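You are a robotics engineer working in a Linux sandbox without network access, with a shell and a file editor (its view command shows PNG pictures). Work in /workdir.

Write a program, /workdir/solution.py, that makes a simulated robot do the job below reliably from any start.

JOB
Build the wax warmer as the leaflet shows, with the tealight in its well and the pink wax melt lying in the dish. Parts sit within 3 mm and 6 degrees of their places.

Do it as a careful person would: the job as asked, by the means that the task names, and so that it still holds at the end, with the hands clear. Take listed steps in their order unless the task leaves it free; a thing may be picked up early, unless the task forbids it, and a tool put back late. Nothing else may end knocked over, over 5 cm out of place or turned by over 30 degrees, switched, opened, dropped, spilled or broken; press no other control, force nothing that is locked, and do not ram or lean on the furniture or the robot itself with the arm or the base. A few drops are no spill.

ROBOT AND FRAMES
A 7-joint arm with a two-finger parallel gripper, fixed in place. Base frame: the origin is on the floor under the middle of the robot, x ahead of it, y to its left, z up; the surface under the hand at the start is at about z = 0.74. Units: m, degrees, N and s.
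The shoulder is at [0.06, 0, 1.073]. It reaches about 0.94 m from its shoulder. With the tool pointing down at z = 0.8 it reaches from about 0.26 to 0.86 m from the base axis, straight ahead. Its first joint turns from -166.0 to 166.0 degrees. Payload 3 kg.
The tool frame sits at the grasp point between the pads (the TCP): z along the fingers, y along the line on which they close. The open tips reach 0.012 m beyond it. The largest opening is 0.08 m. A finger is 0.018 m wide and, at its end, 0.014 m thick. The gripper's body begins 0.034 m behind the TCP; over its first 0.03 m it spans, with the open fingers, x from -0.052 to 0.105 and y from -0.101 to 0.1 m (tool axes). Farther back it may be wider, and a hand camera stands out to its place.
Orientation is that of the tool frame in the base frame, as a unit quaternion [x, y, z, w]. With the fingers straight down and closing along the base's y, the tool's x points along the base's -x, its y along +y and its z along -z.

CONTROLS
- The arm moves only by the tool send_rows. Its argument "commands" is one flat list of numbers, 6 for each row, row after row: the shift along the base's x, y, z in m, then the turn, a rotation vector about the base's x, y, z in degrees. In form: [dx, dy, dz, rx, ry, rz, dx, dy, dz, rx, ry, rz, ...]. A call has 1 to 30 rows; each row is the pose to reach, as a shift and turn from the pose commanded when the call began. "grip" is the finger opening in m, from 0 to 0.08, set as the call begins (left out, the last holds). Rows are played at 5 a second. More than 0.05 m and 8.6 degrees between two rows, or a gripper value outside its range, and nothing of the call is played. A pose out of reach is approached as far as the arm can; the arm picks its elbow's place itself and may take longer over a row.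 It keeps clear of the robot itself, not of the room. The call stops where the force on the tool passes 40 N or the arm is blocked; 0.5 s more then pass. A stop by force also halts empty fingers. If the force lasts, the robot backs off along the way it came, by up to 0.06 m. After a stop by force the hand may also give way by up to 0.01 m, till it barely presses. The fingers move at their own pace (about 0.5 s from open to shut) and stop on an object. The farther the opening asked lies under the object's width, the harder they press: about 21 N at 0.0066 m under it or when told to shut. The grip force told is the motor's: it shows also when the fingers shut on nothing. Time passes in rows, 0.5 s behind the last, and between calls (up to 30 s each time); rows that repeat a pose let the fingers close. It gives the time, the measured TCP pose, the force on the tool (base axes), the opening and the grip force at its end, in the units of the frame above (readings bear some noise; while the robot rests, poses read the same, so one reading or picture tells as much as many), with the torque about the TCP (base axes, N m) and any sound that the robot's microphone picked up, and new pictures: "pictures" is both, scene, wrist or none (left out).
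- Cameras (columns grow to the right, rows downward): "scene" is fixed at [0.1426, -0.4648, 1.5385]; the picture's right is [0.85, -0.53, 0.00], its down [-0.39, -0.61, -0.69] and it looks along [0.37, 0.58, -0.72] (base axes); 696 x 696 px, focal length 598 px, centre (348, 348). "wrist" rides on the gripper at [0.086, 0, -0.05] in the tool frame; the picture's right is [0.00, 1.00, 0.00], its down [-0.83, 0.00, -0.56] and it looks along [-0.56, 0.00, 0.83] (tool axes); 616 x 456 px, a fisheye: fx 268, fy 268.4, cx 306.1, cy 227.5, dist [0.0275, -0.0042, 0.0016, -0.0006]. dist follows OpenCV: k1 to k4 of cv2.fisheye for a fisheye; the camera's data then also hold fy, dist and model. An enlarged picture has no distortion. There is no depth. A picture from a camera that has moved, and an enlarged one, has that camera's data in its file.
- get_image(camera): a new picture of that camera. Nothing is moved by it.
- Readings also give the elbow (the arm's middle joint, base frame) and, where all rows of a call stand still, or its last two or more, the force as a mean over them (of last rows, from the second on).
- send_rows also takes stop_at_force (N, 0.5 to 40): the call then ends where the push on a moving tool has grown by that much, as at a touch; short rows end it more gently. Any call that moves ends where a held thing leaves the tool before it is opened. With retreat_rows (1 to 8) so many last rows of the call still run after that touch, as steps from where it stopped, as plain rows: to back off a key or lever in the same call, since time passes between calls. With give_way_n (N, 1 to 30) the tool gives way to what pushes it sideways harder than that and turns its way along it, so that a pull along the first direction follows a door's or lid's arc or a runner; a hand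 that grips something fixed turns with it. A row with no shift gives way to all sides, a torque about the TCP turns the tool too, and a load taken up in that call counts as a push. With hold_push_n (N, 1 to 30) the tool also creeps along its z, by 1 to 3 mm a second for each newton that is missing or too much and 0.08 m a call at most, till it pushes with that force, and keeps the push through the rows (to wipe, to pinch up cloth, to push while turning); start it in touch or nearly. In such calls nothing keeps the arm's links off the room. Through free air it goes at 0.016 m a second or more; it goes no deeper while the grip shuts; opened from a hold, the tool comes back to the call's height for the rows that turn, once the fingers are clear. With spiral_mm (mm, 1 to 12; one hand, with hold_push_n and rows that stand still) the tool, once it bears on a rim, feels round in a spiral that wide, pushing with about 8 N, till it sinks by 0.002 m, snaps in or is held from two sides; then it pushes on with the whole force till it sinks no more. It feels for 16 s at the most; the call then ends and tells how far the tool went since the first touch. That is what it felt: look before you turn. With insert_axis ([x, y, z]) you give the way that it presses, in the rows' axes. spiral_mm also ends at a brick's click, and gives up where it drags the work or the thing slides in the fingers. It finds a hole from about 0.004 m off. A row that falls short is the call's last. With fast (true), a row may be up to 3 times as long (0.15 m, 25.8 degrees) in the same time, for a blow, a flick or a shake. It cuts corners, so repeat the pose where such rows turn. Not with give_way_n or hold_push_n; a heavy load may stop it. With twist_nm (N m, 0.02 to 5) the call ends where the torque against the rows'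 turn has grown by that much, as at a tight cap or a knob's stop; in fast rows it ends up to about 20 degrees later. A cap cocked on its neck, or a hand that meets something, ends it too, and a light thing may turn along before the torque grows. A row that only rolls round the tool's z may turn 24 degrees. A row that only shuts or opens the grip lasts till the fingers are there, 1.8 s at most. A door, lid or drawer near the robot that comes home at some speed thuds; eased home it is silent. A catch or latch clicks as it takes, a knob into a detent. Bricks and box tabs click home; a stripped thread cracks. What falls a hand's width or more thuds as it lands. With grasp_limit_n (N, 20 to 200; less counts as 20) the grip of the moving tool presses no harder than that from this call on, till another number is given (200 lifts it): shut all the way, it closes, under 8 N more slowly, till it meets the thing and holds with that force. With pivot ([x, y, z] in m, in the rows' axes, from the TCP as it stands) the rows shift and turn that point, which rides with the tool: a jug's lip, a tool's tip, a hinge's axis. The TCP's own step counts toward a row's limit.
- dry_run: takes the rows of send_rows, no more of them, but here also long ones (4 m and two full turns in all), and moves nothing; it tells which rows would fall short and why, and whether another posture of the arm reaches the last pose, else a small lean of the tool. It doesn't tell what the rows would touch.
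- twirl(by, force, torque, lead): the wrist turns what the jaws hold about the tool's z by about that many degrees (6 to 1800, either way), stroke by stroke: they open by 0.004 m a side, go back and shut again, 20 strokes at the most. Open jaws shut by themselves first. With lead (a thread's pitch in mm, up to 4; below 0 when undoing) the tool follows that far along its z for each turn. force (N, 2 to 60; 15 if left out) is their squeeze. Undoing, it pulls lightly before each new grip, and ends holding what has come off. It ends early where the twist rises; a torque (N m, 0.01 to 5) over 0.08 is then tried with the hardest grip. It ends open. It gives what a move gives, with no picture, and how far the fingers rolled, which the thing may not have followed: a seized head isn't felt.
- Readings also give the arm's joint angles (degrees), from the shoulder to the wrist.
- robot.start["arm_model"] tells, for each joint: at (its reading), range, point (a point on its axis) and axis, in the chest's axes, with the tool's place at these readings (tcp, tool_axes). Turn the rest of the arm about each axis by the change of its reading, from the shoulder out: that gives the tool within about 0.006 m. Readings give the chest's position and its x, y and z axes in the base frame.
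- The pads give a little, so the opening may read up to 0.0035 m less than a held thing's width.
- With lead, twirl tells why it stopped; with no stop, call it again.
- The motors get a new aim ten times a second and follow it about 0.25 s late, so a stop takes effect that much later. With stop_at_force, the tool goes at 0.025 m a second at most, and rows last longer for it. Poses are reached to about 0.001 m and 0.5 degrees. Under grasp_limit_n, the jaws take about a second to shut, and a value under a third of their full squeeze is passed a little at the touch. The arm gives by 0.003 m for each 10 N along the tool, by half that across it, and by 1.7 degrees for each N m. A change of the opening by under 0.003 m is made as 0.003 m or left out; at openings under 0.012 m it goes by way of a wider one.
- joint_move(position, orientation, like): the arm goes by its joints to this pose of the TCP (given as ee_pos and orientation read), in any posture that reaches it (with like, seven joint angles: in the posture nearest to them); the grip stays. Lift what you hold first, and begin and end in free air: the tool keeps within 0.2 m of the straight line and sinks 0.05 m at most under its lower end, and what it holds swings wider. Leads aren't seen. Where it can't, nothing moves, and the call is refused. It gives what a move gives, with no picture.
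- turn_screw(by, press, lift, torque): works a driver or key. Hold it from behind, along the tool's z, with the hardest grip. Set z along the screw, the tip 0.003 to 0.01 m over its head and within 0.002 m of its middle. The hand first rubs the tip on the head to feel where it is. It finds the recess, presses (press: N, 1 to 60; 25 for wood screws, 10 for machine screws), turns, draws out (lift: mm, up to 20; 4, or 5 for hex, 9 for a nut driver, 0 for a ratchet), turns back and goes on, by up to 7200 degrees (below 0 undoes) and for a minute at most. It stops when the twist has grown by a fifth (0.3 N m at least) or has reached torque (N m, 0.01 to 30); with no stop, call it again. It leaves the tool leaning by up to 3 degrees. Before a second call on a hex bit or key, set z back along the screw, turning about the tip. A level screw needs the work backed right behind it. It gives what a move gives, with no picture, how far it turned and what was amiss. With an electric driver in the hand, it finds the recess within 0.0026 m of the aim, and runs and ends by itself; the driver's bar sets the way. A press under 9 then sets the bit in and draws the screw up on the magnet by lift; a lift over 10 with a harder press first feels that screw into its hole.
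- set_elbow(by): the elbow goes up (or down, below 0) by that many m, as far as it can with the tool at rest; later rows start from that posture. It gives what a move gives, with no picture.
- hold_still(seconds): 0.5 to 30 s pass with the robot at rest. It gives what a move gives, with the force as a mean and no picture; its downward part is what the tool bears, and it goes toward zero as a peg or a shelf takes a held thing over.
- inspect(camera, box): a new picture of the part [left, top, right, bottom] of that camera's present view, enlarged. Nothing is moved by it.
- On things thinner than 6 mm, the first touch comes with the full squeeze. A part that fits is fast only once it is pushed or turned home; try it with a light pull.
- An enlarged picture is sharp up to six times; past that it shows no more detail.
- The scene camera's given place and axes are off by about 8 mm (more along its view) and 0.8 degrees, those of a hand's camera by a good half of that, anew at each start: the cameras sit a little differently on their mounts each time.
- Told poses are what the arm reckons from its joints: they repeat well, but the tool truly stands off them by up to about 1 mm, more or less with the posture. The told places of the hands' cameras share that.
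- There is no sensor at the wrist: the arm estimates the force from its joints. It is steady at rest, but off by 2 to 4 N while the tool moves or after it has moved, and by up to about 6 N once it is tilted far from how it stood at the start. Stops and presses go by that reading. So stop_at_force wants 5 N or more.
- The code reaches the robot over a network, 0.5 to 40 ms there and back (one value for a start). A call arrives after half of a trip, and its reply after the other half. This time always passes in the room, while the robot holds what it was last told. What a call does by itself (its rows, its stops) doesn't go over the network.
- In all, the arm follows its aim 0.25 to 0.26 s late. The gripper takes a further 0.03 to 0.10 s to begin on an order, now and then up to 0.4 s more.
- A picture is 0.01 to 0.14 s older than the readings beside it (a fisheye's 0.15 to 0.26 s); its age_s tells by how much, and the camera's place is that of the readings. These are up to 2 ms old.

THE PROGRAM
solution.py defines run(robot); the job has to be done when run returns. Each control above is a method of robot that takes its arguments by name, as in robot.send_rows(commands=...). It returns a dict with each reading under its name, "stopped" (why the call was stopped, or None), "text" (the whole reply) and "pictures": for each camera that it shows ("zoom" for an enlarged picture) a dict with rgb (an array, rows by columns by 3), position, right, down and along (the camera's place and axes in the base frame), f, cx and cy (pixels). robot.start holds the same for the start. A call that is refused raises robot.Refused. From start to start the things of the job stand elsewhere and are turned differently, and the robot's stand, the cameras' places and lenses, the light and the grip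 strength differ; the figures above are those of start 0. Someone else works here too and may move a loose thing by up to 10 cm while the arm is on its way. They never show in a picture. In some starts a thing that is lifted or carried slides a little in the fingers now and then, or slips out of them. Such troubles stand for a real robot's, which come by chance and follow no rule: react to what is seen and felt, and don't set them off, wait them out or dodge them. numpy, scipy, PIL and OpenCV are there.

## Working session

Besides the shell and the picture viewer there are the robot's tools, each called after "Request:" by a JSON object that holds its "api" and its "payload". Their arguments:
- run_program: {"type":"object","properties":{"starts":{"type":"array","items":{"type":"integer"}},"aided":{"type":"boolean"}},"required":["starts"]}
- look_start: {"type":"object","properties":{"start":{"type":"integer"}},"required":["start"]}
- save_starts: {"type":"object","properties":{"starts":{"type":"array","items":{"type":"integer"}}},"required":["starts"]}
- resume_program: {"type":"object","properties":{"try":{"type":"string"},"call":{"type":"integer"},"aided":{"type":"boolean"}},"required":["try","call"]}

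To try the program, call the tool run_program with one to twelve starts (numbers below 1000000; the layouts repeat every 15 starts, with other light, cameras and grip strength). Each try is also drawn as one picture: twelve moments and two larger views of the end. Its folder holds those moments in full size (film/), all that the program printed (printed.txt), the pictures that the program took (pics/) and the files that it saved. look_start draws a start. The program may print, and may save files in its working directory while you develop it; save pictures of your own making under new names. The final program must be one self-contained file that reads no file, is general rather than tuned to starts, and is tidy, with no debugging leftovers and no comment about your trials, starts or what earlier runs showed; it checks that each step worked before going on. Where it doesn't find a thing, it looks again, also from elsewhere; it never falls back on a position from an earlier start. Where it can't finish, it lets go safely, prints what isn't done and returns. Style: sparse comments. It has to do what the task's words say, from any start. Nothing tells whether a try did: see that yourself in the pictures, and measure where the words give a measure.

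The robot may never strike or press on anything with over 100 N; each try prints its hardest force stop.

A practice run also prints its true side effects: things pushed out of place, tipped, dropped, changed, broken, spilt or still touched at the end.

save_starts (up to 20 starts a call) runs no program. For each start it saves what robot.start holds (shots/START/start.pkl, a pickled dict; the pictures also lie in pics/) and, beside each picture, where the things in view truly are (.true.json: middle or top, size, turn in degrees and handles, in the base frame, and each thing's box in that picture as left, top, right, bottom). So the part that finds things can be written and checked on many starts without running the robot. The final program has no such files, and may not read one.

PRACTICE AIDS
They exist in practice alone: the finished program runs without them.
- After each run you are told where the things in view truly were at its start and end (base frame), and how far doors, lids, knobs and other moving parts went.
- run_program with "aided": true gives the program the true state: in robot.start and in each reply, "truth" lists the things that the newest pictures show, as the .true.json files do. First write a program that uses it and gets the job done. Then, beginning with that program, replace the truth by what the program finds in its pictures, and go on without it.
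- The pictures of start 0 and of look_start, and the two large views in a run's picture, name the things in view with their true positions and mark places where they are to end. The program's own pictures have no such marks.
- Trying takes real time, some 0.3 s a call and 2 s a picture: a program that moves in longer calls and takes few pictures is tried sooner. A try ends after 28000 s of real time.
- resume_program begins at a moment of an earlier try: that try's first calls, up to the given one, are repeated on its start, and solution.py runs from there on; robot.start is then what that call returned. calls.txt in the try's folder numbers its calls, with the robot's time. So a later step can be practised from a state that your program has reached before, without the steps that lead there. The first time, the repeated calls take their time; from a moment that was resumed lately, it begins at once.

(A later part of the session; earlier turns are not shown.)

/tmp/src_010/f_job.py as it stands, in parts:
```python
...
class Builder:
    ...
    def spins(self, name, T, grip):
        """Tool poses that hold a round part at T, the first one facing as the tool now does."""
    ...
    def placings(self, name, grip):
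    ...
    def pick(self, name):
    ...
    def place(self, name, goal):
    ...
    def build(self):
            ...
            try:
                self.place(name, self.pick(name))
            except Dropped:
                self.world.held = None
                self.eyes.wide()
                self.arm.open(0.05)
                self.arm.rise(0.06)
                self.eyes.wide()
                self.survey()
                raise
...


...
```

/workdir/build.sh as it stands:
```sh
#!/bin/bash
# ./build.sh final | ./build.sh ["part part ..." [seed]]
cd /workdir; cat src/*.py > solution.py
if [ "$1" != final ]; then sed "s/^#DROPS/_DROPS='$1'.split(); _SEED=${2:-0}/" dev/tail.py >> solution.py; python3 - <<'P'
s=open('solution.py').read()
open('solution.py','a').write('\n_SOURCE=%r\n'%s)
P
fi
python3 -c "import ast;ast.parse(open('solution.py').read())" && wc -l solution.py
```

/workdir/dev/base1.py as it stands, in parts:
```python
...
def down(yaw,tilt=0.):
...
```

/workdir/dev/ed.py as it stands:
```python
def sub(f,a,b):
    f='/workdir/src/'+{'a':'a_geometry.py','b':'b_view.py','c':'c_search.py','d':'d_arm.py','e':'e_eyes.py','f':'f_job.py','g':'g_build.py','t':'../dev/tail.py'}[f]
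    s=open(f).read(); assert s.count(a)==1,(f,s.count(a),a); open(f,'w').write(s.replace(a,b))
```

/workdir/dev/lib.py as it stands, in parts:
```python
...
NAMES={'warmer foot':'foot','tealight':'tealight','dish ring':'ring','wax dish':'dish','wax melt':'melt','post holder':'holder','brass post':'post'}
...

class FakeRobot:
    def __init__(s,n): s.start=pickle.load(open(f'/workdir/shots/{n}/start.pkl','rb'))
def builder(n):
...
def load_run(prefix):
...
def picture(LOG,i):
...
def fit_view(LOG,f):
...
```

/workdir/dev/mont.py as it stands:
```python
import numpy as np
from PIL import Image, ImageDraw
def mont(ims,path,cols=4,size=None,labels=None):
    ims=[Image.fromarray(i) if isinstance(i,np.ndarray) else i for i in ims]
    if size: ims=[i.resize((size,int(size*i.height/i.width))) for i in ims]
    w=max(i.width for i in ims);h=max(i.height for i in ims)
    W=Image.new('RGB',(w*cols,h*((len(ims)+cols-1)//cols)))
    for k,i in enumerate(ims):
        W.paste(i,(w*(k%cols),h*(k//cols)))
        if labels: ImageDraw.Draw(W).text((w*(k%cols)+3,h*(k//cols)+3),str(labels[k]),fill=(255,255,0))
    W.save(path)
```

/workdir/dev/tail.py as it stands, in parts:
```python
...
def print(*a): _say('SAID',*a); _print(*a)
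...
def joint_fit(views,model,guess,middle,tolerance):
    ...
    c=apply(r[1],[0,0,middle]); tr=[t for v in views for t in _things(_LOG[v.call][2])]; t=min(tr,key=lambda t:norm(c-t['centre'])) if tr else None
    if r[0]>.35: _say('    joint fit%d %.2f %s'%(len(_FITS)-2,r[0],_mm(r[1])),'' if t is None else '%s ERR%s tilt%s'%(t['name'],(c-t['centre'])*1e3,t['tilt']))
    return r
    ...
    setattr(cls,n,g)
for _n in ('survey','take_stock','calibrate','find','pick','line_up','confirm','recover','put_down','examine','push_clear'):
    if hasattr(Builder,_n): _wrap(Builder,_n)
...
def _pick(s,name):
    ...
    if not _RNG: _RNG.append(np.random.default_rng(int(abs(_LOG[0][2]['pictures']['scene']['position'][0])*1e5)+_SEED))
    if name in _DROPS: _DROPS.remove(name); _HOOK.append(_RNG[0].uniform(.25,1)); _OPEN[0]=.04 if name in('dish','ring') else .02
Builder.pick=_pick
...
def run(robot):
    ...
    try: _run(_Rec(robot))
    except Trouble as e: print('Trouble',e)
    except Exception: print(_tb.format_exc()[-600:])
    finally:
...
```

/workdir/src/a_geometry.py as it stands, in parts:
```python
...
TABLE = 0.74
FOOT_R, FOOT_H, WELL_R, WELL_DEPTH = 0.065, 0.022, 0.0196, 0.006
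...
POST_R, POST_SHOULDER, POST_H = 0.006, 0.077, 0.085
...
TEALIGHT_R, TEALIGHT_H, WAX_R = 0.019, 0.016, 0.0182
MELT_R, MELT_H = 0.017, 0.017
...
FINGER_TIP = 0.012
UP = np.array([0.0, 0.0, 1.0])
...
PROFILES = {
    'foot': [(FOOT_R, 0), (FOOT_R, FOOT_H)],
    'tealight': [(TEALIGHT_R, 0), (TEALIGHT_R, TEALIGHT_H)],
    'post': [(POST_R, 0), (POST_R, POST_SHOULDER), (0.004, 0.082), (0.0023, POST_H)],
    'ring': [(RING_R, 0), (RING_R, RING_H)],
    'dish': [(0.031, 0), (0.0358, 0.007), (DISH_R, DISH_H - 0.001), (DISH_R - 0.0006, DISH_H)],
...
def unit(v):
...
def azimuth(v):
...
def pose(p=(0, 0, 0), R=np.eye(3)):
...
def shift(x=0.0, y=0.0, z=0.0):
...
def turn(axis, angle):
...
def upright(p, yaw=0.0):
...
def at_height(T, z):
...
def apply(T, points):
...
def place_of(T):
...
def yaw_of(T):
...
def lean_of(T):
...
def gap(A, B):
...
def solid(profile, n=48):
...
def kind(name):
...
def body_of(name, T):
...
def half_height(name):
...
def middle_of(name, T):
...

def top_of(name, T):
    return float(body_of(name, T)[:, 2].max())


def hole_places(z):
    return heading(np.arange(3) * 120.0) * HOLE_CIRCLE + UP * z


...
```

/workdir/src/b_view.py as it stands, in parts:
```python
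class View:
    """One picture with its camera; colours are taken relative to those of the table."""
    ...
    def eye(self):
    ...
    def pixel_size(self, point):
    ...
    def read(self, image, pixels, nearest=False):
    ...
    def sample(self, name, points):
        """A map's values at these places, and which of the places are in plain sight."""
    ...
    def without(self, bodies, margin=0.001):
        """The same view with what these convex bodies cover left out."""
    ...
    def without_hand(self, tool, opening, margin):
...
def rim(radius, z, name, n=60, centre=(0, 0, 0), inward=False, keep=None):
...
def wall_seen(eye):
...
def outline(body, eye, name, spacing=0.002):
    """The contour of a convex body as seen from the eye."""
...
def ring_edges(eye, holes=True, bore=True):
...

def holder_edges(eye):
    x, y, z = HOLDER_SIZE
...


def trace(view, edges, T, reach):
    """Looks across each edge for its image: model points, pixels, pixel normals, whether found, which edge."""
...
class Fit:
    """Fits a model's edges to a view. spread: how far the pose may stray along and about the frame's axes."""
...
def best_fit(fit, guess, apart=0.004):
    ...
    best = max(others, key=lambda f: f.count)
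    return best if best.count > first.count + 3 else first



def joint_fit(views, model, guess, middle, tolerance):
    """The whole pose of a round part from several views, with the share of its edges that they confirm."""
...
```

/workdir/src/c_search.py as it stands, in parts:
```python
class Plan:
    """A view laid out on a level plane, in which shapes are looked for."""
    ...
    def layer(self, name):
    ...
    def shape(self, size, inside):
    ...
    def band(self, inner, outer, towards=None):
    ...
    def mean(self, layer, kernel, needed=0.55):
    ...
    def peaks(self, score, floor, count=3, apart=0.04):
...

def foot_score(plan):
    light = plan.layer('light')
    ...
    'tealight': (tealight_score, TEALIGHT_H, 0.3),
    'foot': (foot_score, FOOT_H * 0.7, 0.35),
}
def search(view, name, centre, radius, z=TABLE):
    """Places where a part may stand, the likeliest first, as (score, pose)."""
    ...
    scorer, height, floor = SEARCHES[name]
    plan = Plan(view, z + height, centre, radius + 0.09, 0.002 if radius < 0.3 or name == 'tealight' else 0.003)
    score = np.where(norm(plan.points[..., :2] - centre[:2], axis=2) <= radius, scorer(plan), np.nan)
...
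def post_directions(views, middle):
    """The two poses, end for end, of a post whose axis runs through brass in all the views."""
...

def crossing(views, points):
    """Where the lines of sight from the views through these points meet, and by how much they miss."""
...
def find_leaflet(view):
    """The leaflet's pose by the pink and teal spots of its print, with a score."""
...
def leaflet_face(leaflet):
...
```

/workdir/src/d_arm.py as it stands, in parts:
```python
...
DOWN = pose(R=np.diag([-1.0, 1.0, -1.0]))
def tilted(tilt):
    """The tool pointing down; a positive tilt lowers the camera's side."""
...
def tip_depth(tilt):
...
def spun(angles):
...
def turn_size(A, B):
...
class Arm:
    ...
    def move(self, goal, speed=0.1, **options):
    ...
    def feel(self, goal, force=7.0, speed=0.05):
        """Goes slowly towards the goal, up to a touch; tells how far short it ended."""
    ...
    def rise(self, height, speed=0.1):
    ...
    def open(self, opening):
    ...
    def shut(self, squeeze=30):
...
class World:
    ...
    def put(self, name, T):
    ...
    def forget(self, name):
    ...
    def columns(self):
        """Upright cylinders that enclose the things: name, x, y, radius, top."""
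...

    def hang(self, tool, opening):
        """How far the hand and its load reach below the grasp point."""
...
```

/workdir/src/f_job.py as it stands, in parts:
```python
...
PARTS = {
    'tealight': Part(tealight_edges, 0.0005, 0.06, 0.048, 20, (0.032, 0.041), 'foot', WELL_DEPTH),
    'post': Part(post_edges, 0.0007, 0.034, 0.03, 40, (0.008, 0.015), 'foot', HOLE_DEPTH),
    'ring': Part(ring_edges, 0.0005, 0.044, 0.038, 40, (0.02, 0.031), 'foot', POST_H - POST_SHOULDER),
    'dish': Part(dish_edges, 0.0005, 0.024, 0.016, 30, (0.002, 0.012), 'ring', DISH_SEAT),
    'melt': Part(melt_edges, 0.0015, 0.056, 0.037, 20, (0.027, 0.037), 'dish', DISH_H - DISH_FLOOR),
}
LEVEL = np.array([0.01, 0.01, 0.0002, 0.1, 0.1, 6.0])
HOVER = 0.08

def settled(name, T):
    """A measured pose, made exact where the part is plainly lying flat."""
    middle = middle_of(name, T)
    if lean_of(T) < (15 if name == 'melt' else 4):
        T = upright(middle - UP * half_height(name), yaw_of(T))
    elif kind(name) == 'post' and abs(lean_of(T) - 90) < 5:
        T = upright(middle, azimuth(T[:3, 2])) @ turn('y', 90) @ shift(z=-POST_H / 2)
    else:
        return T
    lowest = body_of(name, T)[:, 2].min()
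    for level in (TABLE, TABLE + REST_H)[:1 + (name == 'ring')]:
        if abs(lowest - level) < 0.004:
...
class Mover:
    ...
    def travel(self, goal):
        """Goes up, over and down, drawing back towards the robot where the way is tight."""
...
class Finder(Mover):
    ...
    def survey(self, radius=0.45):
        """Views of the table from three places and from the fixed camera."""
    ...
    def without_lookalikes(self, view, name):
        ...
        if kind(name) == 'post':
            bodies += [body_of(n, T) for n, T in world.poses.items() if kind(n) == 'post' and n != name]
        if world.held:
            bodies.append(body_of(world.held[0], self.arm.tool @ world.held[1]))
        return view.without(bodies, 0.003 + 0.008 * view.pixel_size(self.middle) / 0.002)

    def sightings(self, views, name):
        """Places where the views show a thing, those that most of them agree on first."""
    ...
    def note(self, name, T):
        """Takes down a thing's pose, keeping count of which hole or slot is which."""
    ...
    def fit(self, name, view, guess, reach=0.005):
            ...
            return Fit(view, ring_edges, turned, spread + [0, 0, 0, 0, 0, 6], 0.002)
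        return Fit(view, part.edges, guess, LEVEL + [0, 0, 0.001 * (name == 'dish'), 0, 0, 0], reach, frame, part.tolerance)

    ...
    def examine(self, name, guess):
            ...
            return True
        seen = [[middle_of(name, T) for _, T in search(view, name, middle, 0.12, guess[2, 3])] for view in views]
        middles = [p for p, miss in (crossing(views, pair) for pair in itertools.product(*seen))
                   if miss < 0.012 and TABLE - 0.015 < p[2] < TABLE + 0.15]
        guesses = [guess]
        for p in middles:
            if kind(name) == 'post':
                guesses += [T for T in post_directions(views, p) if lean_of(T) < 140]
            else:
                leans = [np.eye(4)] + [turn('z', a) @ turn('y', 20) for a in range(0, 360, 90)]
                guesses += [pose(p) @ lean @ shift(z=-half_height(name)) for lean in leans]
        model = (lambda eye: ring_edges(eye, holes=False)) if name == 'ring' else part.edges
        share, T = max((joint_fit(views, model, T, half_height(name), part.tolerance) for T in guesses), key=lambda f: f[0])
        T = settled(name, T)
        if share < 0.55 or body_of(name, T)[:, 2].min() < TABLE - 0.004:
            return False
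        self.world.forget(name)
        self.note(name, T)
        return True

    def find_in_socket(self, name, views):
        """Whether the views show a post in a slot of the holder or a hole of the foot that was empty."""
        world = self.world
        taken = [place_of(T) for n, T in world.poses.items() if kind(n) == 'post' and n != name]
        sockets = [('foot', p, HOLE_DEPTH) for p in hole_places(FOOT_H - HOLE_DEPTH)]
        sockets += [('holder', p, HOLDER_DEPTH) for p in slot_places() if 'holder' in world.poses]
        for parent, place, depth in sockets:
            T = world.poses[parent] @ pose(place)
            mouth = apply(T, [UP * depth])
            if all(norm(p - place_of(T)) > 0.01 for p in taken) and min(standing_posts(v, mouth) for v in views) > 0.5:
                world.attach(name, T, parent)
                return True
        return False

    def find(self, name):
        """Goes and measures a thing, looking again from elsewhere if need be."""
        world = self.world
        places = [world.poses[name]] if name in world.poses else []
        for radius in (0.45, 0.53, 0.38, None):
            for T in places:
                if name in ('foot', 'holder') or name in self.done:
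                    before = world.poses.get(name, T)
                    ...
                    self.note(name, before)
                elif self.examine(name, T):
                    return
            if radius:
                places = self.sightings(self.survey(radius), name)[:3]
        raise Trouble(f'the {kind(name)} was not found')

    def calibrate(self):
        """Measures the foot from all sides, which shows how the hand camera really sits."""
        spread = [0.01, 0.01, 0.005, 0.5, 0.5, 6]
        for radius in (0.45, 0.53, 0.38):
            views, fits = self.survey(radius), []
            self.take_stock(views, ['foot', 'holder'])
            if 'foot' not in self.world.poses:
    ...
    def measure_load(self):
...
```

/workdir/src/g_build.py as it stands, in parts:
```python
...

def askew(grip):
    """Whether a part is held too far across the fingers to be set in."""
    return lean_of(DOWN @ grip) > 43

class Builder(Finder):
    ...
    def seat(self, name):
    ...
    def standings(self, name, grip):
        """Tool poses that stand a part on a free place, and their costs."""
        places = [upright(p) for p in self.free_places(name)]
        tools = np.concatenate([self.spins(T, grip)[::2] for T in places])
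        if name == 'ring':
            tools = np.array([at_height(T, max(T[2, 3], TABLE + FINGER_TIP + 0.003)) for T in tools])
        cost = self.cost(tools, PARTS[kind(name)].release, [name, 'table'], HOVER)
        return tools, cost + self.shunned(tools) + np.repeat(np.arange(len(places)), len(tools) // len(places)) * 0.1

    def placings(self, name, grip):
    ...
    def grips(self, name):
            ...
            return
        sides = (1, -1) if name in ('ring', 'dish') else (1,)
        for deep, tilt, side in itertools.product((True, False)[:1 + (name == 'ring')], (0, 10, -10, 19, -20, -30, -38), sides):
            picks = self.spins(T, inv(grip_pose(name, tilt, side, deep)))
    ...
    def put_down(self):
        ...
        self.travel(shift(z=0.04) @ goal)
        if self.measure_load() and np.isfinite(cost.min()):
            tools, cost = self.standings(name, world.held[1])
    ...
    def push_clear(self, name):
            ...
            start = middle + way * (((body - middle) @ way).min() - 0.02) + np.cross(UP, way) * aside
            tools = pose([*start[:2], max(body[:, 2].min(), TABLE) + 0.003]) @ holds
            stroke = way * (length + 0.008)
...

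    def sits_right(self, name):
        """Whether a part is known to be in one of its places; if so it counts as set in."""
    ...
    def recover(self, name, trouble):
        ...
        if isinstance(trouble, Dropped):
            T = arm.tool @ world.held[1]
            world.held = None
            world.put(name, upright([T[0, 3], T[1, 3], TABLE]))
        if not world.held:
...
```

```bash
cd /workdir; cat > /tmp/t2.py <<'E'
exec(open('dev/lib.py').read())
def things(c):
    t=c.get('truth'); return [] if not t else (t['things'] if isinstance(t,dict) else t)
def lump_score(plan):
    light = cv2.GaussianBlur(plan.layer('light'), (0, 0), 0.7)
    gy, gx = np.gradient(light)
    size = np.hypot(gx, gy)
    gx, gy = (g / np.maximum(size, 0.025) for g in (gx, gy))
    inside = plan.band(0, 0.026)
    xx, yy, xy = (plan.mean(a, inside, 0.6) for a in (gx * gx, gy * gy, gx * gy))
    least = (xx + yy) / 2 - np.hypot((xx - yy) / 2, xy)
    return (4 * least - 2 * plan.mean(gx * gx + gy * gy, plan.band(0.04, 0.055), 0.3)) * plan.mean(plan.layer('plain'), inside)
ims=[]
for r in ('018_start24','018_start25','018_start27'):
    L,F=load_run(r)
    col=[f['colour'] for f in F if f['colour'] is not None][0]
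    f=[f for f in F if f['name']=='tealight'][0]; v=fit_view(L,f); M=inv(v.told)@v.T
    d=[i for i,(n,k,c) in enumerate(L) if c.get('stopped')=='dropped on purpose'][-1]
    TR={}
    for n,k,c in L[:d+30]:
        for t in things(c): TR[t['name']+(str(round(t['centre'][0],2)) if 'brass' in t['name'] else '')]=t
    bodies=[]
    for n,t in TR.items():
        nm=NAMES.get(t['name'],{'ring rest':'rest'}.get(t['name']))
        if nm and nm!='tealight': bodies.append(body_of(nm,upright(np.array(t['centre'])-UP*half_height(nm),t['yaw'])))
    lf=find_leaflet(View(picture(L,[i for i,(n,k,c) in enumerate(L) if k.get('camera')=='scene'][0])))[1]; bodies+=leaflet_face(lf)
    p=np.array(TR['tealight']['centre']); last=None
    for i in range(d,d+18):
        n,k,c=L[i]
        if 'ee_pos' in c: last=c
        if n!='get_image': continue
        v=View(picture(L,i),col if k['camera']=='wrist' else None)
        if k['camera']=='wrist':
            v.T=v.told@M; v=v.without_hand(pose(last['ee_pos'],Rotation.from_quat(last['orientation']).as_matrix()),.048,.0012)
        v=v.without(bodies,0.003+0.008*v.pixel_size(p)/0.002)
        pl=Plan(v,TABLE+.012,p,.45); s=lump_score(pl)
        print(r[9:],i,k['camera'][0],' '.join('%.2f@%d'%(a,norm((q-p)[:2])*1e3) for a,q,_ in pl.peaks(s,.1,5)))
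E
python3 /tmp/t2.py
```

```text
24 34 w 1.10@16 0.52@294 0.43@152 0.18@465
24 36 w 1.38@18 0.69@174 0.61@373 0.42@317 0.18@208
24 37 s 1.26@55 0.95@229 0.75@247 0.67@221 0.62@328
24 40 w 1.35@15 0.20@304 0.12@23
24 42 w 1.23@5 0.33@294 0.25@154
24 44 w 1.25@11 0.50@289
24 45 s 1.25@55 0.90@226 0.65@518 0.64@329 0.54@436
24 47 w 1.29@5 0.48@282 0.35@313 0.23@253
25 33 w 1.19@10
25 35 w 0.87@9 0.60@275 0.26@275 0.18@504 0.16@158
25 36 s 1.04@15 0.78@277 0.59@308 0.49@513 0.38@344
25 38 w 1.22@12 0.37@281
25 40 w 1.10@13 0.29@124 0.21@383 0.20@347 0.14@290
25 42 w 1.16@14 0.14@398 0.11@292
25 43 s 1.19@7 0.76@367 0.66@449 0.62@243 0.48@436
25 45 w 1.22@14
27 33 w 1.08@174 0.40@108 0.35@151 0.33@364 0.16@189
27 35 w 1.03@161 0.79@111 0.65@367 0.61@460 0.52@186
27 36 s 1.21@201 0.91@164 0.64@411 0.54@265 0.37@98
27 38 w 1.07@161 0.21@182 0.13@200
27 40 w 1.23@172
27 42 w 1.18@178 0.17@148
27 43 s 1.24@203 1.17@163 0.32@484 0.25@115 0.23@476
27 45 w 1.04@180
```

```bash
cd /workdir; cp -r src /tmp/src_018; cat > /tmp/e.py <<'E'
exec(open('dev/ed.py').read())
sub('b','''def holder_edges(eye):''','''def tipped_edges(name, colour):
    """The model of a round part that lies on its side or upside down."""
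    profile = PROFILES[name]

    def edges(eye):
        ends = [end for end, way in ((profile[0], -1), (profile[-1], 1)) if way * unit(eye - UP * end[1])[2] > 0.3]
        return [outline(solid(profile), eye, colour, 0.0015)] + [rim(*end, 'shade', keep=wall_seen(eye)) for end in ends]
    return edges


def holder_edges(eye):''')
sub('b','''    return best if best.count > first.count + 3 else first



''','''    return best if best.count > first.count + 3 else first


''')
sub('b','''def hole_places''' if False else '''def trace(view''','''def trace(view''')
sub('a','''def top_of(name, T):''','''def end_for_end(name, T):
    return T @ shift(z=2 * half_height(name)) @ turn('y', 180)


def bottom_of(name, T):
    return float(body_of(name, T)[:, 2].min())


def top_of(name, T):''')
sub('c','''def foot_score(plan):''','''def lump_score(plan):
    """High where edges of all directions gather on a bare table, as at a small thing of any shape."""
    slopes = np.gradient(cv2.GaussianBlur(plan.layer('light'), (0, 0), 0.7))
    y, x = slopes / np.maximum(np.hypot(*slopes), 0.025)
    inside = plan.band(0, 0.026)
    xx, yy, xy = (plan.mean(product, inside, 0.6) for product in (x * x, y * y, x * y))
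    around = plan.mean(x * x + y * y, plan.band(0.04, 0.055), 0.3)
    return 2 * (xx + yy - np.hypot(xx - yy, 2 * xy) - around) * plan.mean(plan.layer('plain'), inside)


def foot_score(plan):''')
sub('c','''    'foot': (foot_score''','''    'lump': (lump_score, 0.012, 0.7),
    'foot': (foot_score''')
sub('c','''    plan = Plan(view, z + height, centre, radius + 0.09, 0.002 if radius < 0.3 or name == 'tealight' else 0.003)''',
'''    fine = radius < 0.3 or name in ('tealight', 'lump')
    plan = Plan(view, z + height, centre, radius + 0.09, 0.002 if fine else 0.003)''')
sub('c','''def crossing(views, points):''','''def ways_to_lie(name, middle):
    """Rough poses of a round part: flat, leaning, on its side and upside down."""
    turns = [(0, 0)] + [(a, 20) for a in range(0, 360, 90)]
    if name in ('tealight', 'melt'):
        turns += [(a, 90) for a in range(0, 180, 30)]
    if name in ('tealight', 'dish'):
        turns += [(0, 180)]
    return [upright(middle, a) @ turn('y', lean) @ shift(z=-half_height(name)) for a, lean in turns]


def wax_at_top(views, T):
    """Whether the tealight's ends bear out this pose: wax at the top, bare metal at the bottom."""
    evidence = 0.0
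    for view, (z, way) in itertools.product(views, ((TEALIGHT_H, 1), (0, -1))):
        tint, seen = view.sample('yellowness', apply(T, solid([(0.006, z), (0.012, z)], 12)))
        facing = way * unit(apply(inv(T), view.eye) - UP * z)[2]
        if facing > 0.15 and seen.sum() > 8:
            evidence += way * facing * (np.median(tint[seen]) - 0.012)
    return evidence >= 0


def crossing(views, points):''')
sub('f','''LEVEL = np''','''TIPPED = {'tealight': tipped_edges('tealight', 'shade'), 'melt': tipped_edges('melt', 'pink edge'),
          'dish': tipped_edges('dish', 'teal edge')}
LEVEL = np''')
sub('f','''def settled(name, T):''','''def tipped(name, T):
    return name in TIPPED and lean_of(T) > 55


def edges_of(name, T):
    return TIPPED[name] if tipped(name, T) else PARTS[kind(name)].edges


def settled(name, T):''')
sub('f','''    middle = middle_of(name, T)
    if lean_of(T) < (15 if name == 'melt' else 4):
        T = upright(middle - UP * half_height(name), yaw_of(T))
    elif kind(name) == 'post' and abs(lean_of(T) - 90) < 5:
        T = upright(middle, azimuth(T[:3, 2])) @ turn('y', 90) @ shift(z=-POST_H / 2)
    else:
        return T
    lowest = body_of(name, T)[:, 2].min()
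''','''    lean = 90 * round(lean_of(T) / 90)
    if abs(lean_of(T) - lean) > (15 if name == 'melt' else 8 if tipped(name, T) else 4):
        return T
    yaw = azimuth(T[:3, 2]) if lean else yaw_of(T)
    T = upright(middle_of(name, T), yaw) @ turn('y', lean) @ shift(z=-half_height(name))
    lowest = bottom_of(name, T)
''')
sub('f','''            bodies += [body_of(n, T) for n, T in world.poses.items() if kind(n) == 'post' and n != name]
''','''            bodies += [body_of(n, T) for n, T in world.poses.items() if kind(n) == 'post' and n != name]
        if name == 'lump':
            bodies += [body_of(n, T) for n, T in world.poses.items() if n != 'tealight']
''')
sub('f','''        return Fit(view, part.edges, guess, LEVEL + [0, 0, 0.001 * (name == 'dish'), 0, 0, 0], reach, frame, part.tolerance)''',
'''        spread = LEVEL + [0, 0, 0.001 * (name == 'dish'), 0, 0, 0]
        return Fit(view, edges_of(name, guess), guess, spread, reach, frame, part.tolerance)''')
s=open('src/f_job.py').read()
a=s.index("        seen = [[middle_of(name, T) for _, T in search(view, name, middle, 0.12"); b=s.index("    def find_in_socket")
s=s[:a]+'''        guesses = [guess]
        for p in self.meeting_points(views, name, middle, bottom_of(name, guess)):
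            guesses += post_directions(views, p) if kind(name) == 'post' else ways_to_lie(name, p)
        best = 0.55, None
        for T in guesses:
            model = (lambda eye: ring_edges(eye, holes=False)) if name == 'ring' else edges_of(name, T)
            share, T = joint_fit(views, model, T, half_height(name), part.tolerance)
            if share > best[0] and self.possible(name, settled(name, T)):
                best = share, settled(name, T)
        T = best[1]
        if T is None:
            return False
        if name == 'tealight' and not wax_at_top(views, T) or name == 'melt' and lean_of(T) > 90.5:
            T = end_for_end(name, T)
        self.world.forget(name)
        self.note(name, T)
        return True

    def meeting_points(self, views, name, centre, height):
        """Where both views show something that may be the part, on the table or up to this height."""
        names = [name] + ['lump'] * (name == 'tealight')
        levels = np.arange(max(height, TABLE), TABLE - 0.02, -0.03)
        seen = [[middle_of(name, T) for z in levels for sought in names for _, T in search(view, sought, centre, 0.12, z)]
                for view in views]
        points = []
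        for p, miss in sorted((crossing(views, pair) for pair in itertools.product(*seen)), key=lambda c: c[1]):
            if miss < 0.012 and -0.015 < p[2] - TABLE < 0.15 and all(norm(p - other) > 0.006 for other in points):
                points.append(p)
        return points[:5]

    def possible(self, name, T):
        """Whether a part could lie so: not sunk into the table or the foot, and no post on its tip."""
        x, y, z = apply(inv(self.world.poses['foot']), middle_of(name, T))
        return (bottom_of(name, T) > TABLE - 0.004 and (np.hypot(x, y) > FOOT_R - 0.005 or z > FOOT_H - 0.003)
                and (kind(name) != 'post' or lean_of(T) < 140))

'''+s[b:]
open('src/f_job.py','w').write(s)
sub('f','''                elif self.examine(name, T):
                    return
            if radius:
                places = self.sightings(self.survey(radius), name)[:3]
''','''                elif self.examine(name, T):
                    if gap(T, world.poses[name]) > 0.04:
                        self.examine(name, world.poses[name])
                    return
            if radius:
                views = self.survey(radius)
                places = self.sightings(views, name)[:3]
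                if name == 'tealight':
                    places += self.sightings(views, 'lump')[:2]
                if kind(name) in PARTS and name not in self.done:
                    places.append(world.fallen(name, place_of(world.poses['foot'])))
''')
sub('e','''    def hang(self, tool, opening):''','''    def fallen(self, name, place):
        """The highest that a part could come to rest if it fell here."""
        reach = PROFILES[kind(name)][-1][0]
        tops = [top for other, x, y, radius, top in self.columns()
                if kind(name) != 'post' and other != name and norm(place[:2] - [x, y]) < radius + reach]
        return upright([place[0], place[1], max(tops, default=TABLE)])

    def hang(self, tool, opening):''')
sub('g','''            T = arm.tool @ world.held[1]
            world.held = None
            world.put(name, upright([T[0, 3], T[1, 3], TABLE]))''','''            world.put(name, world.fallen(name, middle_of(name, arm.tool @ world.held[1])))
            world.held = None''')
sub('g','''        """Tool poses that stand a part on a free place, and their costs."""
        places = [upright(p) for p in self.free_places(name)]
        tools = np.concatenate([self.spins(T, grip)[::2] for T in places])
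        if name == 'ring':
            tools = np.array([at_height(T, max(T[2, 3], TABLE + FINGER_TIP + 0.003)) for T in tools])
        cost = self.cost(tools, PARTS[kind(name)].release, [name, 'table'], HOVER)
        return tools, cost + self.shunned(tools) + np.repeat(np.arange(len(places)), len(tools) // len(places)) * 0.1
''','''        """Tool poses that stand a part on a free place, a tipped one as nearly upright as can be, and their costs."""
        holds = self.spins(np.eye(4), grip)[::2]
        if name in TIPPED and askew(grip):
            holds = np.concatenate([spun(np.arange(0, 360, 30)) @ tilted(t) for t in (-70, -60, -55, -50, -40, 15, 25)])
            holds = np.array([pose(-middle_of(name, T @ grip)) @ T for T in holds])
            holds = np.array([shift(z=-bottom_of(name, T @ grip)) @ T for T in holds])
        if name == 'ring':
            holds = np.array([at_height(T, max(T[2, 3], FINGER_TIP + 0.003)) for T in holds])
        places = self.free_places(name)
        tools = np.concatenate([pose(p) @ holds for p in places])
        handicap = np.arange(len(places))[:, None] * 0.1 + [lean_of(T @ grip) / 2 for T in holds]
        cost = self.cost(tools, PARTS[kind(name)].release, [name, 'table'], HOVER)
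        return tools, cost + self.shunned(tools) + handicap.ravel()
''')
sub('g','''            return
        sides = (1, -1)''','''            return
        if tipped(name, T):
            middle = middle_of(name, T)
            yaws = np.arange(0, 360, 10) if lean_of(T) > 165 else [azimuth(T[:3, 2])]
            for tilt, way in ((27, 180), (22, 180), (15, 180), (0, 180), (-45, 0), (-38, 0)):
                back = max(0.002, bottom_of(name, T) + tip_depth(tilt) + 0.002 - middle[2]) / np.cos(np.radians(tilt))
                yield 0, pose(middle) @ spun(np.add(yaws, way)) @ tilted(tilt) @ shift(z=-back)
            return
        sides = (1, -1)''')
sub('g','''        if self.measure_load() and np.isfinite(cost.min()):''','''        if kind(name) == 'post' and self.measure_load() and np.isfinite(cost.min()):''')
sub('g','''    def sits_right(self, name):''','''    def slide_melt(self):
        """Draws the melt to the middle of the dish with the shut fingertips resting on it."""
        arm, world = self.arm, self.world
        T = world.poses['melt']
        way = (place_of(self.seat('melt')) - place_of(T)) * [1, 1, 0]
        tools = pose(place_of(T) + UP * (MELT_H + FINGER_TIP)) @ spun(np.arange(0, 360, 15)) @ DOWN
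        tool = tools[np.argmin(self.cost(tools, 0, self.done + ['melt'], HOVER) + turn_size(tools, arm.aim) / 150)]
        arm.shut()
        self.travel(shift(z=0.03) @ tool)
        arm.feel(shift(z=0.003) @ tool)
        arm.feel(shift(z=-0.004) @ tool, 5, 0.003)
        arm.move(pose(way) @ arm.aim, 0.01)
        arm.rise(0.04, 0.05)
        world.put('melt', pose(way) @ T)
        arm.open(PARTS['melt'].release)

    def sits_right(self, name):''')
sub('g','''                return
            self.pick(name)
        if askew(world.held[1]):
            self.put_down()
            return
        self.lower(name, self.line_up(name))
        self.let_go()
        if name''','''                return
            if name == 'melt' and lean_of(world.poses[name]) < 30 and gap(world.poses[name], self.seat(name)) < 0.022:
                self.slide_melt()
            else:
                self.pick(name)
        if world.held:
            if askew(world.held[1]):
                return self.put_down()
            self.lower(name, self.line_up(name))
            self.let_go()
        if name''')
sub('g','''max(body[:, 2].min(), TABLE) + 0.003''','''max(bottom_of(name, T), TABLE) + 0.003''')
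sub('t','''_SEED=0
''','''_SEED=0
_inst0=Builder.install
def _inst(s,name):
    if 'stop_'+name in _DROPS: raise SystemExit
    _inst0(s,name)
Builder.install=_inst
''')
sub('t','''    if name in _DROPS: _DROPS''','''    if name in _DROPS and not askew(s.grip): _DROPS''')
sub('t','''    except Trouble as e: print('Trouble',e)''','''    except Trouble as e: print('Trouble',e)
    except SystemExit: pass''')
sub('t','''    if r[0]>.35:''','''    if r[0]>.5:''')
sub('t',"""'examine','push_clear')""","""'examine','push_clear','slide_melt')""")
E
python3 /tmp/e.py; ./build.sh "tealight stop_post1" 1
cat > /tmp/t3.py <<'E'
exec(open('dev/lib.py').read())
for n in (9,10,12,3):
  for name,lean in (('tealight',180),('tealight',90),('melt',90)):
    b=builder(n); b.refused=Exception
    places = [np.r_[T[:2, 3], TABLE] for k, T in b.world.poses.items() if kind(k) != 'post']
    b.table_places = np.array([(a + c + d) / 3 for a, c, d in itertools.combinations_with_replacement(places, 3)])
    T=upright(middle_of(name,b.world.poses[name]),n*70)@turn('y',lean)@shift(z=-half_height(name)); T=shift(z=TABLE-bottom_of(name,T))@T
    b.world.poses[name]=T; t0=time.time()
    try:
        p=b.plan(name); g=inv(p)@T; tools,c=b.placings(name,g); G=tools[c.argmin()]
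        print(n,name,lean,'pick tilt %.0f z%.3f'%(np.degrees(np.arcsin(-p[2,0])),p[2,3]),'put tilt %.0f z%.3f lean %.0f cost %.1f'%(np.degrees(np.arcsin(-G[2,0])),G[2,3],lean_of(G@g),c.min()),'%.1fs'%(time.time()-t0))
    except Trouble as e: print(n,name,lean,e)
E
python3 /tmp/t3.py
```

```text
2069 solution.pyTraceback (most recent call last):
  File "/tmp/e.py", line 160, in <module>
    sub('e','''    def hang(self, tool, opening):''','''    def fallen(self, name, place):
    ~~~^^^^^^^^^^^^^^^^^^^^^^^^^^^^^^^^^^^^^^^^^^^^^^^^^^^^^^^^^^^^^^^^^^^^^^^^^^^^^^^^^^^
            """The highest that a part could come to rest if it fell here."""
            ^^^^^^^^^^^^^^^^^^^^^^^^^^^^^^^^^^^^^^^^^^^^^^^^^^^^^^^^^^^^^^^^^
    ...<4 lines>...
    
    
        def hang(self, tool, opening):''')
        ^^^^^^^^^^^^^^^^^^^^^^^^^^^^^^^^^^
  File "<string>", line 3, in sub
AssertionError: ('/workdir/src/e_eyes.py', 0, '    def hang(self, tool, opening):')
Traceback (most recent call last):
  File "/tmp/t3.py", line 4, in <module>
    b=builder(n); b.refused=Exception
  File "<string>", line 26, in builder
  File "/workdir/src/g_build.py", line 23, in __init__
    self.refused = robot.Refused
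                   ^^^^^^^^^^^^^
AttributeError: 'FakeRobot' object has no attribute 'Refused'
```

```bash
cd /workdir; rm -r src; cp -r /tmp/src_018 src; sed -i "s/^sub('e','''    def hang/sub('d','''    def hang/" /tmp/e.py; sed -i "s/^class FakeRobot:/class FakeRobot:\n    Refused=KeyError/" dev/lib.py; python3 /tmp/e.py; ./build.sh "tealight stop_post1" 1; python3 /tmp/t3.py
```

```text
2113 solution.py
9 tealight 180 pick tilt 27 z0.757 put tilt -60 z0.764 lean 93 cost 51.9 0.6s
9 tealight 90 pick tilt 15 z0.761 put tilt -50 z0.757 lean 25 cost 16.5 0.3s
9 melt 90 the melt cannot be reached
10 tealight 180 pick tilt 27 z0.757 put tilt -60 z0.764 lean 93 cost 52.2 0.2s
10 tealight 90 the tealight cannot be reached
10 melt 90 pick tilt 27 z0.759 put tilt -50 z0.754 lean 13 cost 11.6 0.5s
12 tealight 180 pick tilt 27 z0.757 put tilt -60 z0.764 lean 93 cost 53.1 0.4s
12 tealight 90 the tealight cannot be reached
12 melt 90 the melt cannot be reached
3 tealight 180 pick tilt 27 z0.757 put tilt -60 z0.764 lean 93 cost 53.0 0.6s
3 tealight 90 pick tilt 22 z0.761 put tilt -50 z0.755 lean 18 cost 14.2 0.3s
3 melt 90 pick tilt 15 z0.759 put tilt -50 z0.756 lean 25 cost 17.0 0.2s
```

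```bash
cd /workdir; cat > /tmp/e.py <<'E'
exec(open('dev/ed.py').read())
sub('g','''((27, 180), (22, 180), (15, 180), (0, 180), (-45, 0), (-38, 0)):
                back''','''itertools.product((27, 22, 15, 0, -20, -38), (180, 0)):
                back''')
sub('g','''def askew(grip):
    """Whether a part is held too far across the fingers to be set in."""
    return lean_of(DOWN @ grip) > 43''','''def askew(grip):
    """Whether a part is held too far across the fingers to be set in."""
    return lean_of(DOWN @ grip) > 43''')
E
python3 /tmp/e.py; ./build.sh "tealight stop_post1" 1; python3 /tmp/t3.py
```

```text
2113 solution.py
9 tealight 180 pick tilt 27 z0.757 put tilt -60 z0.764 lean 93 cost 51.9 1.2s
9 tealight 90 pick tilt 15 z0.761 put tilt -50 z0.757 lean 25 cost 16.5 0.7s
9 melt 90 the melt cannot be reached
10 tealight 180 pick tilt 27 z0.757 put tilt -60 z0.764 lean 93 cost 52.2 0.3s
10 tealight 90 the tealight cannot be reached
10 melt 90 pick tilt 27 z0.759 put tilt -50 z0.754 lean 13 cost 11.6 0.8s
12 tealight 180 pick tilt 27 z0.757 put tilt -60 z0.764 lean 93 cost 53.1 0.7s
12 tealight 90 pick tilt 15 z0.761 put tilt 25 z0.762 lean 80 cost 42.3 0.2s
12 melt 90 the melt cannot be reached
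3 tealight 180 pick tilt 27 z0.757 put tilt -60 z0.764 lean 93 cost 53.0 1.1s
3 tealight 90 pick tilt 22 z0.761 put tilt -50 z0.755 lean 18 cost 14.2 0.5s
3 melt 90 pick tilt 15 z0.759 put tilt -50 z0.756 lean 25 cost 17.0 0.6s
```

Request:
{"api": "run_program", "payload": {"starts": [24,25,27], "aided": true}}

```text
start 24: the program ran to its end; ended at 231 s after 122 calls; force stops 0; side effects: none; picture: runs/019_start24/film.png
truly, at the start (base frame, m): warmer foot middle [0.399, 0.541, 0.751], turned -136.0 degrees; brass post middle [0.286, 0.746, 0.788], turned -30.0 degrees; brass post middle [0.325, 0.724, 0.788], turned -30.0 degrees; brass post middle [0.363, 0.701, 0.788], turned -30.0 degrees; tealight middle [0.268, 0.572, 0.748], turned -37.0 degrees; dish ring middle [0.535, 0.419, 0.755], turned 4.0 degrees; wax dish middle [0.69, 0.328, 0.755], turned -98.0 degrees; wax melt middle [0.454, 0.737, 0.748], turned 11.0 degrees; ring rest middle [0.535, 0.419, 0.746], turned -16.0 degrees; post holder middle [0.325, 0.724, 0.751], turned -30.0 degrees
truly, at the end (base frame, m): warmer foot middle [0.399, 0.541, 0.751], turned -136.0 degrees; brass post middle [0.286, 0.746, 0.788], turned -30.0 degrees; brass post middle [0.325, 0.724, 0.788], turned -30.0 degrees; brass post middle [0.363, 0.701, 0.788], turned -30.0 degrees; tealight middle [0.398, 0.541, 0.764], turned -64.0 degrees; dish ring middle [0.535, 0.419, 0.755], turned 4.0 degrees; wax dish middle [0.69, 0.328, 0.755], turned -98.0 degrees; wax melt middle [0.454, 0.737, 0.748], turned 11.0 degrees; ring rest middle [0.535, 0.419, 0.746], turned -16.0 degrees; post holder middle [0.325, 0.724, 0.751], turned -30.0 degrees; leaflet middle [0.588, 0.815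, 0.873], turned -43.0 degrees

start 25: the program ran to its end; ended at 187 s after 101 calls; force stops 0; side effects: none; picture: runs/019_start25/film.png
truly, at the start (base frame, m): warmer foot middle [0.391, 0.4, 0.751], turned 38.0 degrees; brass post middle [0.351, 0.671, 0.788], turned -46.0 degrees; brass post middle [0.382, 0.639, 0.788], turned -46.0 degrees; brass post middle [0.413, 0.606, 0.788], turned -46.0 degrees; tealight middle [0.42, 0.752, 0.748], turned 104.0 degrees; dish ring middle [0.551, 0.306, 0.755], turned -28.0 degrees; wax dish middle [0.692, 0.21, 0.755], turned -153.0 degrees; wax melt middle [0.489, 0.461, 0.748], turned 66.0 degrees
truly, at the end (base frame, m): warmer foot middle [0.391, 0.4, 0.751], turned 38.0 degrees; brass post middle [0.351, 0.671, 0.788], turned -46.0 degrees; brass post middle [0.382, 0.639, 0.788], turned -46.0 degrees; brass post middle [0.413, 0.606, 0.788], turned -46.0 degrees; tealight middle [0.391, 0.4, 0.764], turned -91.0 degrees; dish ring middle [0.551, 0.306, 0.755], turned -28.0 degrees; wax dish middle [0.692, 0.21, 0.755], turned -153.0 degrees; wax melt middle [0.489, 0.461, 0.748], turned 66.0 degrees; ring rest middle [0.551, 0.306, 0.746], turned -48.0 degrees; post holder middle [0.382, 0.639, 0.751], turned -46.0 degrees; leaflet middle [0.692, 0.636, 0.873], turned -24.0 degrees

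start 27: the program ran to its end; ended at 193 s after 108 calls; force stops 0; side effects: none; picture: runs/019_start27/film.png
truly, at the start (base frame, m): warmer foot middle [0.447, 0.557, 0.751], turned -50.0 degrees; brass post middle [0.194, 0.696, 0.788], turned -28.0 degrees; brass post middle [0.234, 0.674, 0.788], turned -28.0 degrees; brass post middle [0.273, 0.653, 0.788], turned -28.0 degrees; tealight middle [0.291, 0.791, 0.748], turned -128.0 degrees; dish ring middle [0.528, 0.35, 0.755], turned -33.0 degrees; wax dish middle [0.737, 0.375, 0.755], turned -35.0 degrees; wax melt middle [0.348, 0.675, 0.748], turned 25.0 degrees; post holder middle [0.234, 0.674, 0.751], turned -28.0 degrees
truly, at the end (base frame, m): warmer foot middle [0.447, 0.557, 0.751], turned -50.0 degrees; brass post middle [0.194, 0.696, 0.788], turned -28.0 degrees; brass post middle [0.234, 0.674, 0.788], turned -28.0 degrees; brass post middle [0.273, 0.653, 0.788], turned -28.0 degrees; tealight middle [0.447, 0.557, 0.764], turned 107.0 degrees; dish ring middle [0.528, 0.35, 0.755], turned -33.0 degrees; wax dish middle [0.737, 0.375, 0.755], turned -35.0 degrees; wax melt middle [0.347, 0.674, 0.748], turned 25.0 degrees; ring rest middle [0.528, 0.35, 0.746], turned -53.0 degrees; post holder middle [0.234, 0.674, 0.751], turned -28.0 degrees; leaflet middle [0.656, 0.74, 0.873], turned -56.0 degrees
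```

```bash
cd /workdir; for s in 24 25 27; do echo == $s; sed -n '/^DROP/,$p' runs/019_start$s/trace.txt | grep -E "^[a-zA-Z]|examined|MOVED|grip': 0.0,|force$|confirm|measure_load" | cut -c1-175 | sed 's/    fit[0-9]* //' | grep -v "^examine\|^recover"; done | head -120
```

```text
== 24
DROP on purpose row 6 14
TROUBLE Dropped it slipped out of the fingers
find tealight
    examined True [270.6 576.7 756. ] lean 180.0 yaw 95
    examined True [271.2 577.1 755.3] lean 171.9 yaw -180
pick tealight
TROUBLE Hemmed the tealight cannot be reached
push_clear tealight
  #42 t87 rows5 {'grip': 0.0, 'grasp_limit_n': 30} [269.9 576.7 887. ] F [-0.6  0.6  0. ] w0.0 
find tealight
    examined True [265.5 563.3 760.6] lean 162.3 yaw 179
pick tealight
find tealight
    examined True [263.9 564.  756. ] lean 180.0 yaw -170
  #65 t131 rows5 {'grip': 0.0, 'grasp_limit_n': 20} [265.6 560.6 755.7] F [ 0.3  0.7 -0.2] w36.6 
put_down
  #69 t142 rows12 {'stop_at_force': 7.0} [259.2 578.  761.8] F [-1.9  0.   0.2] w36.4 stopped in row 12: force
find tealight
  MOVED tealight [0.268, 0.572, 0.748] [0.266, 0.574, 0.759] -37.0 -120.0 90
    examined True [258.8 578.2 759. ] lean 90.0 yaw -30
pick tealight
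  #83 t169 rows5 {'grip': 0.0, 'grasp_limit_n': 20} [264.4 573.9 760.7] F [0.1 0.2 0.7] w36.6 
put_down
  #87 t180 rows12 {'stop_at_force': 7.0} [266.  574.9 754.5] F [-1.1  0.   0.2] w36.3 stopped in row 12: force
find tealight
  MOVED tealight [0.266, 0.574, 0.759] [0.27, 0.568, 0.748] -120.0 -93.0 0
    examined True [268.9 568.1 739.4] lean 4.3 yaw -2
pick tealight
  #104 t210 rows5 {'grip': 0.0, 'grasp_limit_n': 20} [270.7 569.1 758.9] F [0.2 0.8 0.5] w36.6 
line_up tealight
@108 measure_load tealight wide q0.93 e0.95 n67 [398.1 542.6 792. ] lean 1.9 yaw 30 inhand d[-1.6  0.1 -0.1] r[ 0.2 -1.9  0. ] ERR[-0.   1.4 -1. ] tilt0 TRUE[-0.2 -
@113 measure_load tealight wide q0.82 e0.86 n58 [398.  541.4 771. ] lean 2.2 yaw 30 inhand d[-0.9  0.  -1.6] r[ 0.6 -2.2  0. ] ERR[-0.3  0.2  0. ] tilt0 TRUE[-0.6 -
confirm tealight
@120 confirm tealight zoom q1.00 e1.00 n72 [397.8 541.5 756. ] lean 0.0 yaw -42 d[-0.6  0.6  0. ] ERR[-0.2  0.5  0. ] tilt0
cpu 39 calls 121
== 25
DROP on purpose row 15 22
TROUBLE Dropped it slipped out of the fingers
find tealight
  MOVED tealight [0.42, 0.752, 0.748] [0.335, 0.547, 0.748] 104.0 -161.0 180
    examined True [335.5 547.9 756. ] lean 180.0 yaw -134
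    examined True [336.2 546.4 756. ] lean 180.0 yaw 89
pick tealight
  #47 t92 rows5 {'grip': 0.0, 'grasp_limit_n': 20} [331.3 545.7 755.5] F [1.9 0.8 0.5] w36.8 
put_down
  #51 t104 rows12 {'stop_at_force': 7.0} [561.7 417.3 766.1] F [-0.3  2.6 -1.5] w36.8 stopped in row 10: force
find tealight
  MOVED tealight [0.335, 0.547, 0.748] [0.561, 0.421, 0.759] -161.0 59.0 90
    examined True [567.3 417.5 759. ] lean 90.0 yaw 149
pick tealight
  #65 t133 rows5 {'grip': 0.0, 'grasp_limit_n': 20} [558.7 422.3 760.5] F [ 1.   0.6 -0.4] w36.8 
put_down
  #69 t144 rows12 {'stop_at_force': 7.0} [452.3 518.9 758. ] F [1.2 2.2 0.4] w36.8 stopped in row 10: force
find tealight
  MOVED tealight [0.561, 0.421, 0.759] [0.454, 0.517, 0.748] 59.0 -49.0 0
    examined True [453.2 517.6 740. ] lean 0.0 yaw -136
pick tealight
  #83 t167 rows5 {'grip': 0.0, 'grasp_limit_n': 20} [452.8 518.1 760.3] F [2.1 1.2 0.3] w36.5 
line_up tealight
@87 measure_load tealight wide q0.97 e0.98 n70 [391.  400.8 791.1] lean 1.8 yaw 176 inhand d[-0.8 -0.1  1. ] r[-0.  -1.7 -0. ] ERR[ 0.9  1.6 -0.9] tilt0 TRUE[ 1.2 -
@92 measure_load tealight wide q0.95 e0.96 n69 [390.4 400.6 770. ] lean 1.0 yaw 176 inhand d[0.  0.2 0.5] r[-0.2 -0.9 -0. ] ERR[0.3 0.4 0. ] tilt0 TRUE[0.7 0.1 0.5]
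  #95 t184 rows4 {'stop_at_force': 7.0} [391.3 401.3 778.7] F [1.6 3.6 1.1] w36.5 stopped in row 4: force
confirm tealight
@99 confirm tealight zoom q0.97 e0.97 n70 [390.7 400.6 756.1] lean 0.0 yaw 12 d[-0.  0.  0.] ERR[-0.3  0.6  0.1] tilt0
cpu 32 calls 100
== 27
DROP on purpose row 17 20
TROUBLE Dropped it slipped out of the fingers
find tealight
  MOVED tealight [0.291, 0.791, 0.748] [0.301, 0.786, 0.759] -128.0 -18.0 90
    examined True [445.  558.9 771. ] lean 149.4 yaw -135
    examined False 
pick tealight
TROUBLE Hemmed the tealight cannot be reached
push_clear tealight
TROUBLE Trouble the tealight cannot be pushed clear
find tealight
    examined False 
survey
    examined True [305.4 794.8 759. ] lean 90.0 yaw -106
pick tealight
  #65 t121 rows5 {'grip': 0.0, 'grasp_limit_n': 20} [300.4 787.8 760.6] F [-0.7 -0.9  0.7] w36.6 
put_down
  #69 t134 rows12 {'stop_at_force': 7.0} [585.1 467.1 754.8] F [ 0.1 -1.2  3.7] w36.6 stopped in row 11: force
find tealight
  MOVED tealight [0.301, 0.786, 0.759] [0.585, 0.467, 0.748] -18.0 96.0 180
    examined True [589.9 466.5 740.7] lean 13.6 yaw 1
pick tealight
find tealight
    examined True [585.8 467.4 740. ] lean 0.0 yaw -9
  #90 t172 rows5 {'grip': 0.0, 'grasp_limit_n': 20} [584.7 467.4 759.3] F [0.4 0.  0.5] w36.3 
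line_up tealight
@94 measure_load tealight wide q0.59 e0.65 n41 [446.1 558.1 793.3] lean 3.0 yaw 1 inhand d[-0.2  0.8 -1.2] r[-2.8 -0.7  0. ] ERR[-0.7 -0.3  1.3] tilt180 TRUE[-0.7  
@99 measure_load tealight wide q0.67 e0.74 n47 [446.2 557.2 772.5] lean 1.4 yaw 1 inhand d[ 0.7  0.3 -2.1] r[-1.1 -0.8 -0. ] ERR[-0.7 -1.   1.5] tilt180 TRUE[-0.4  
  #101 t185 rows18 {'stop_at_force': 7.0} [447.3 558.8 781.8] F [ 0.9 -0.9  1.9] w36.3 stopped in row 12: force
confirm tealight
@106 confirm tealight zoom q0.68 e0.68 n49 [447.5 556.7 756. ] lean 0.0 yaw 41 d[ 0.1 -0.4  0. ] ERR[ 0.5 -0.3  0. ] tilt180
cpu 33 calls 107
```

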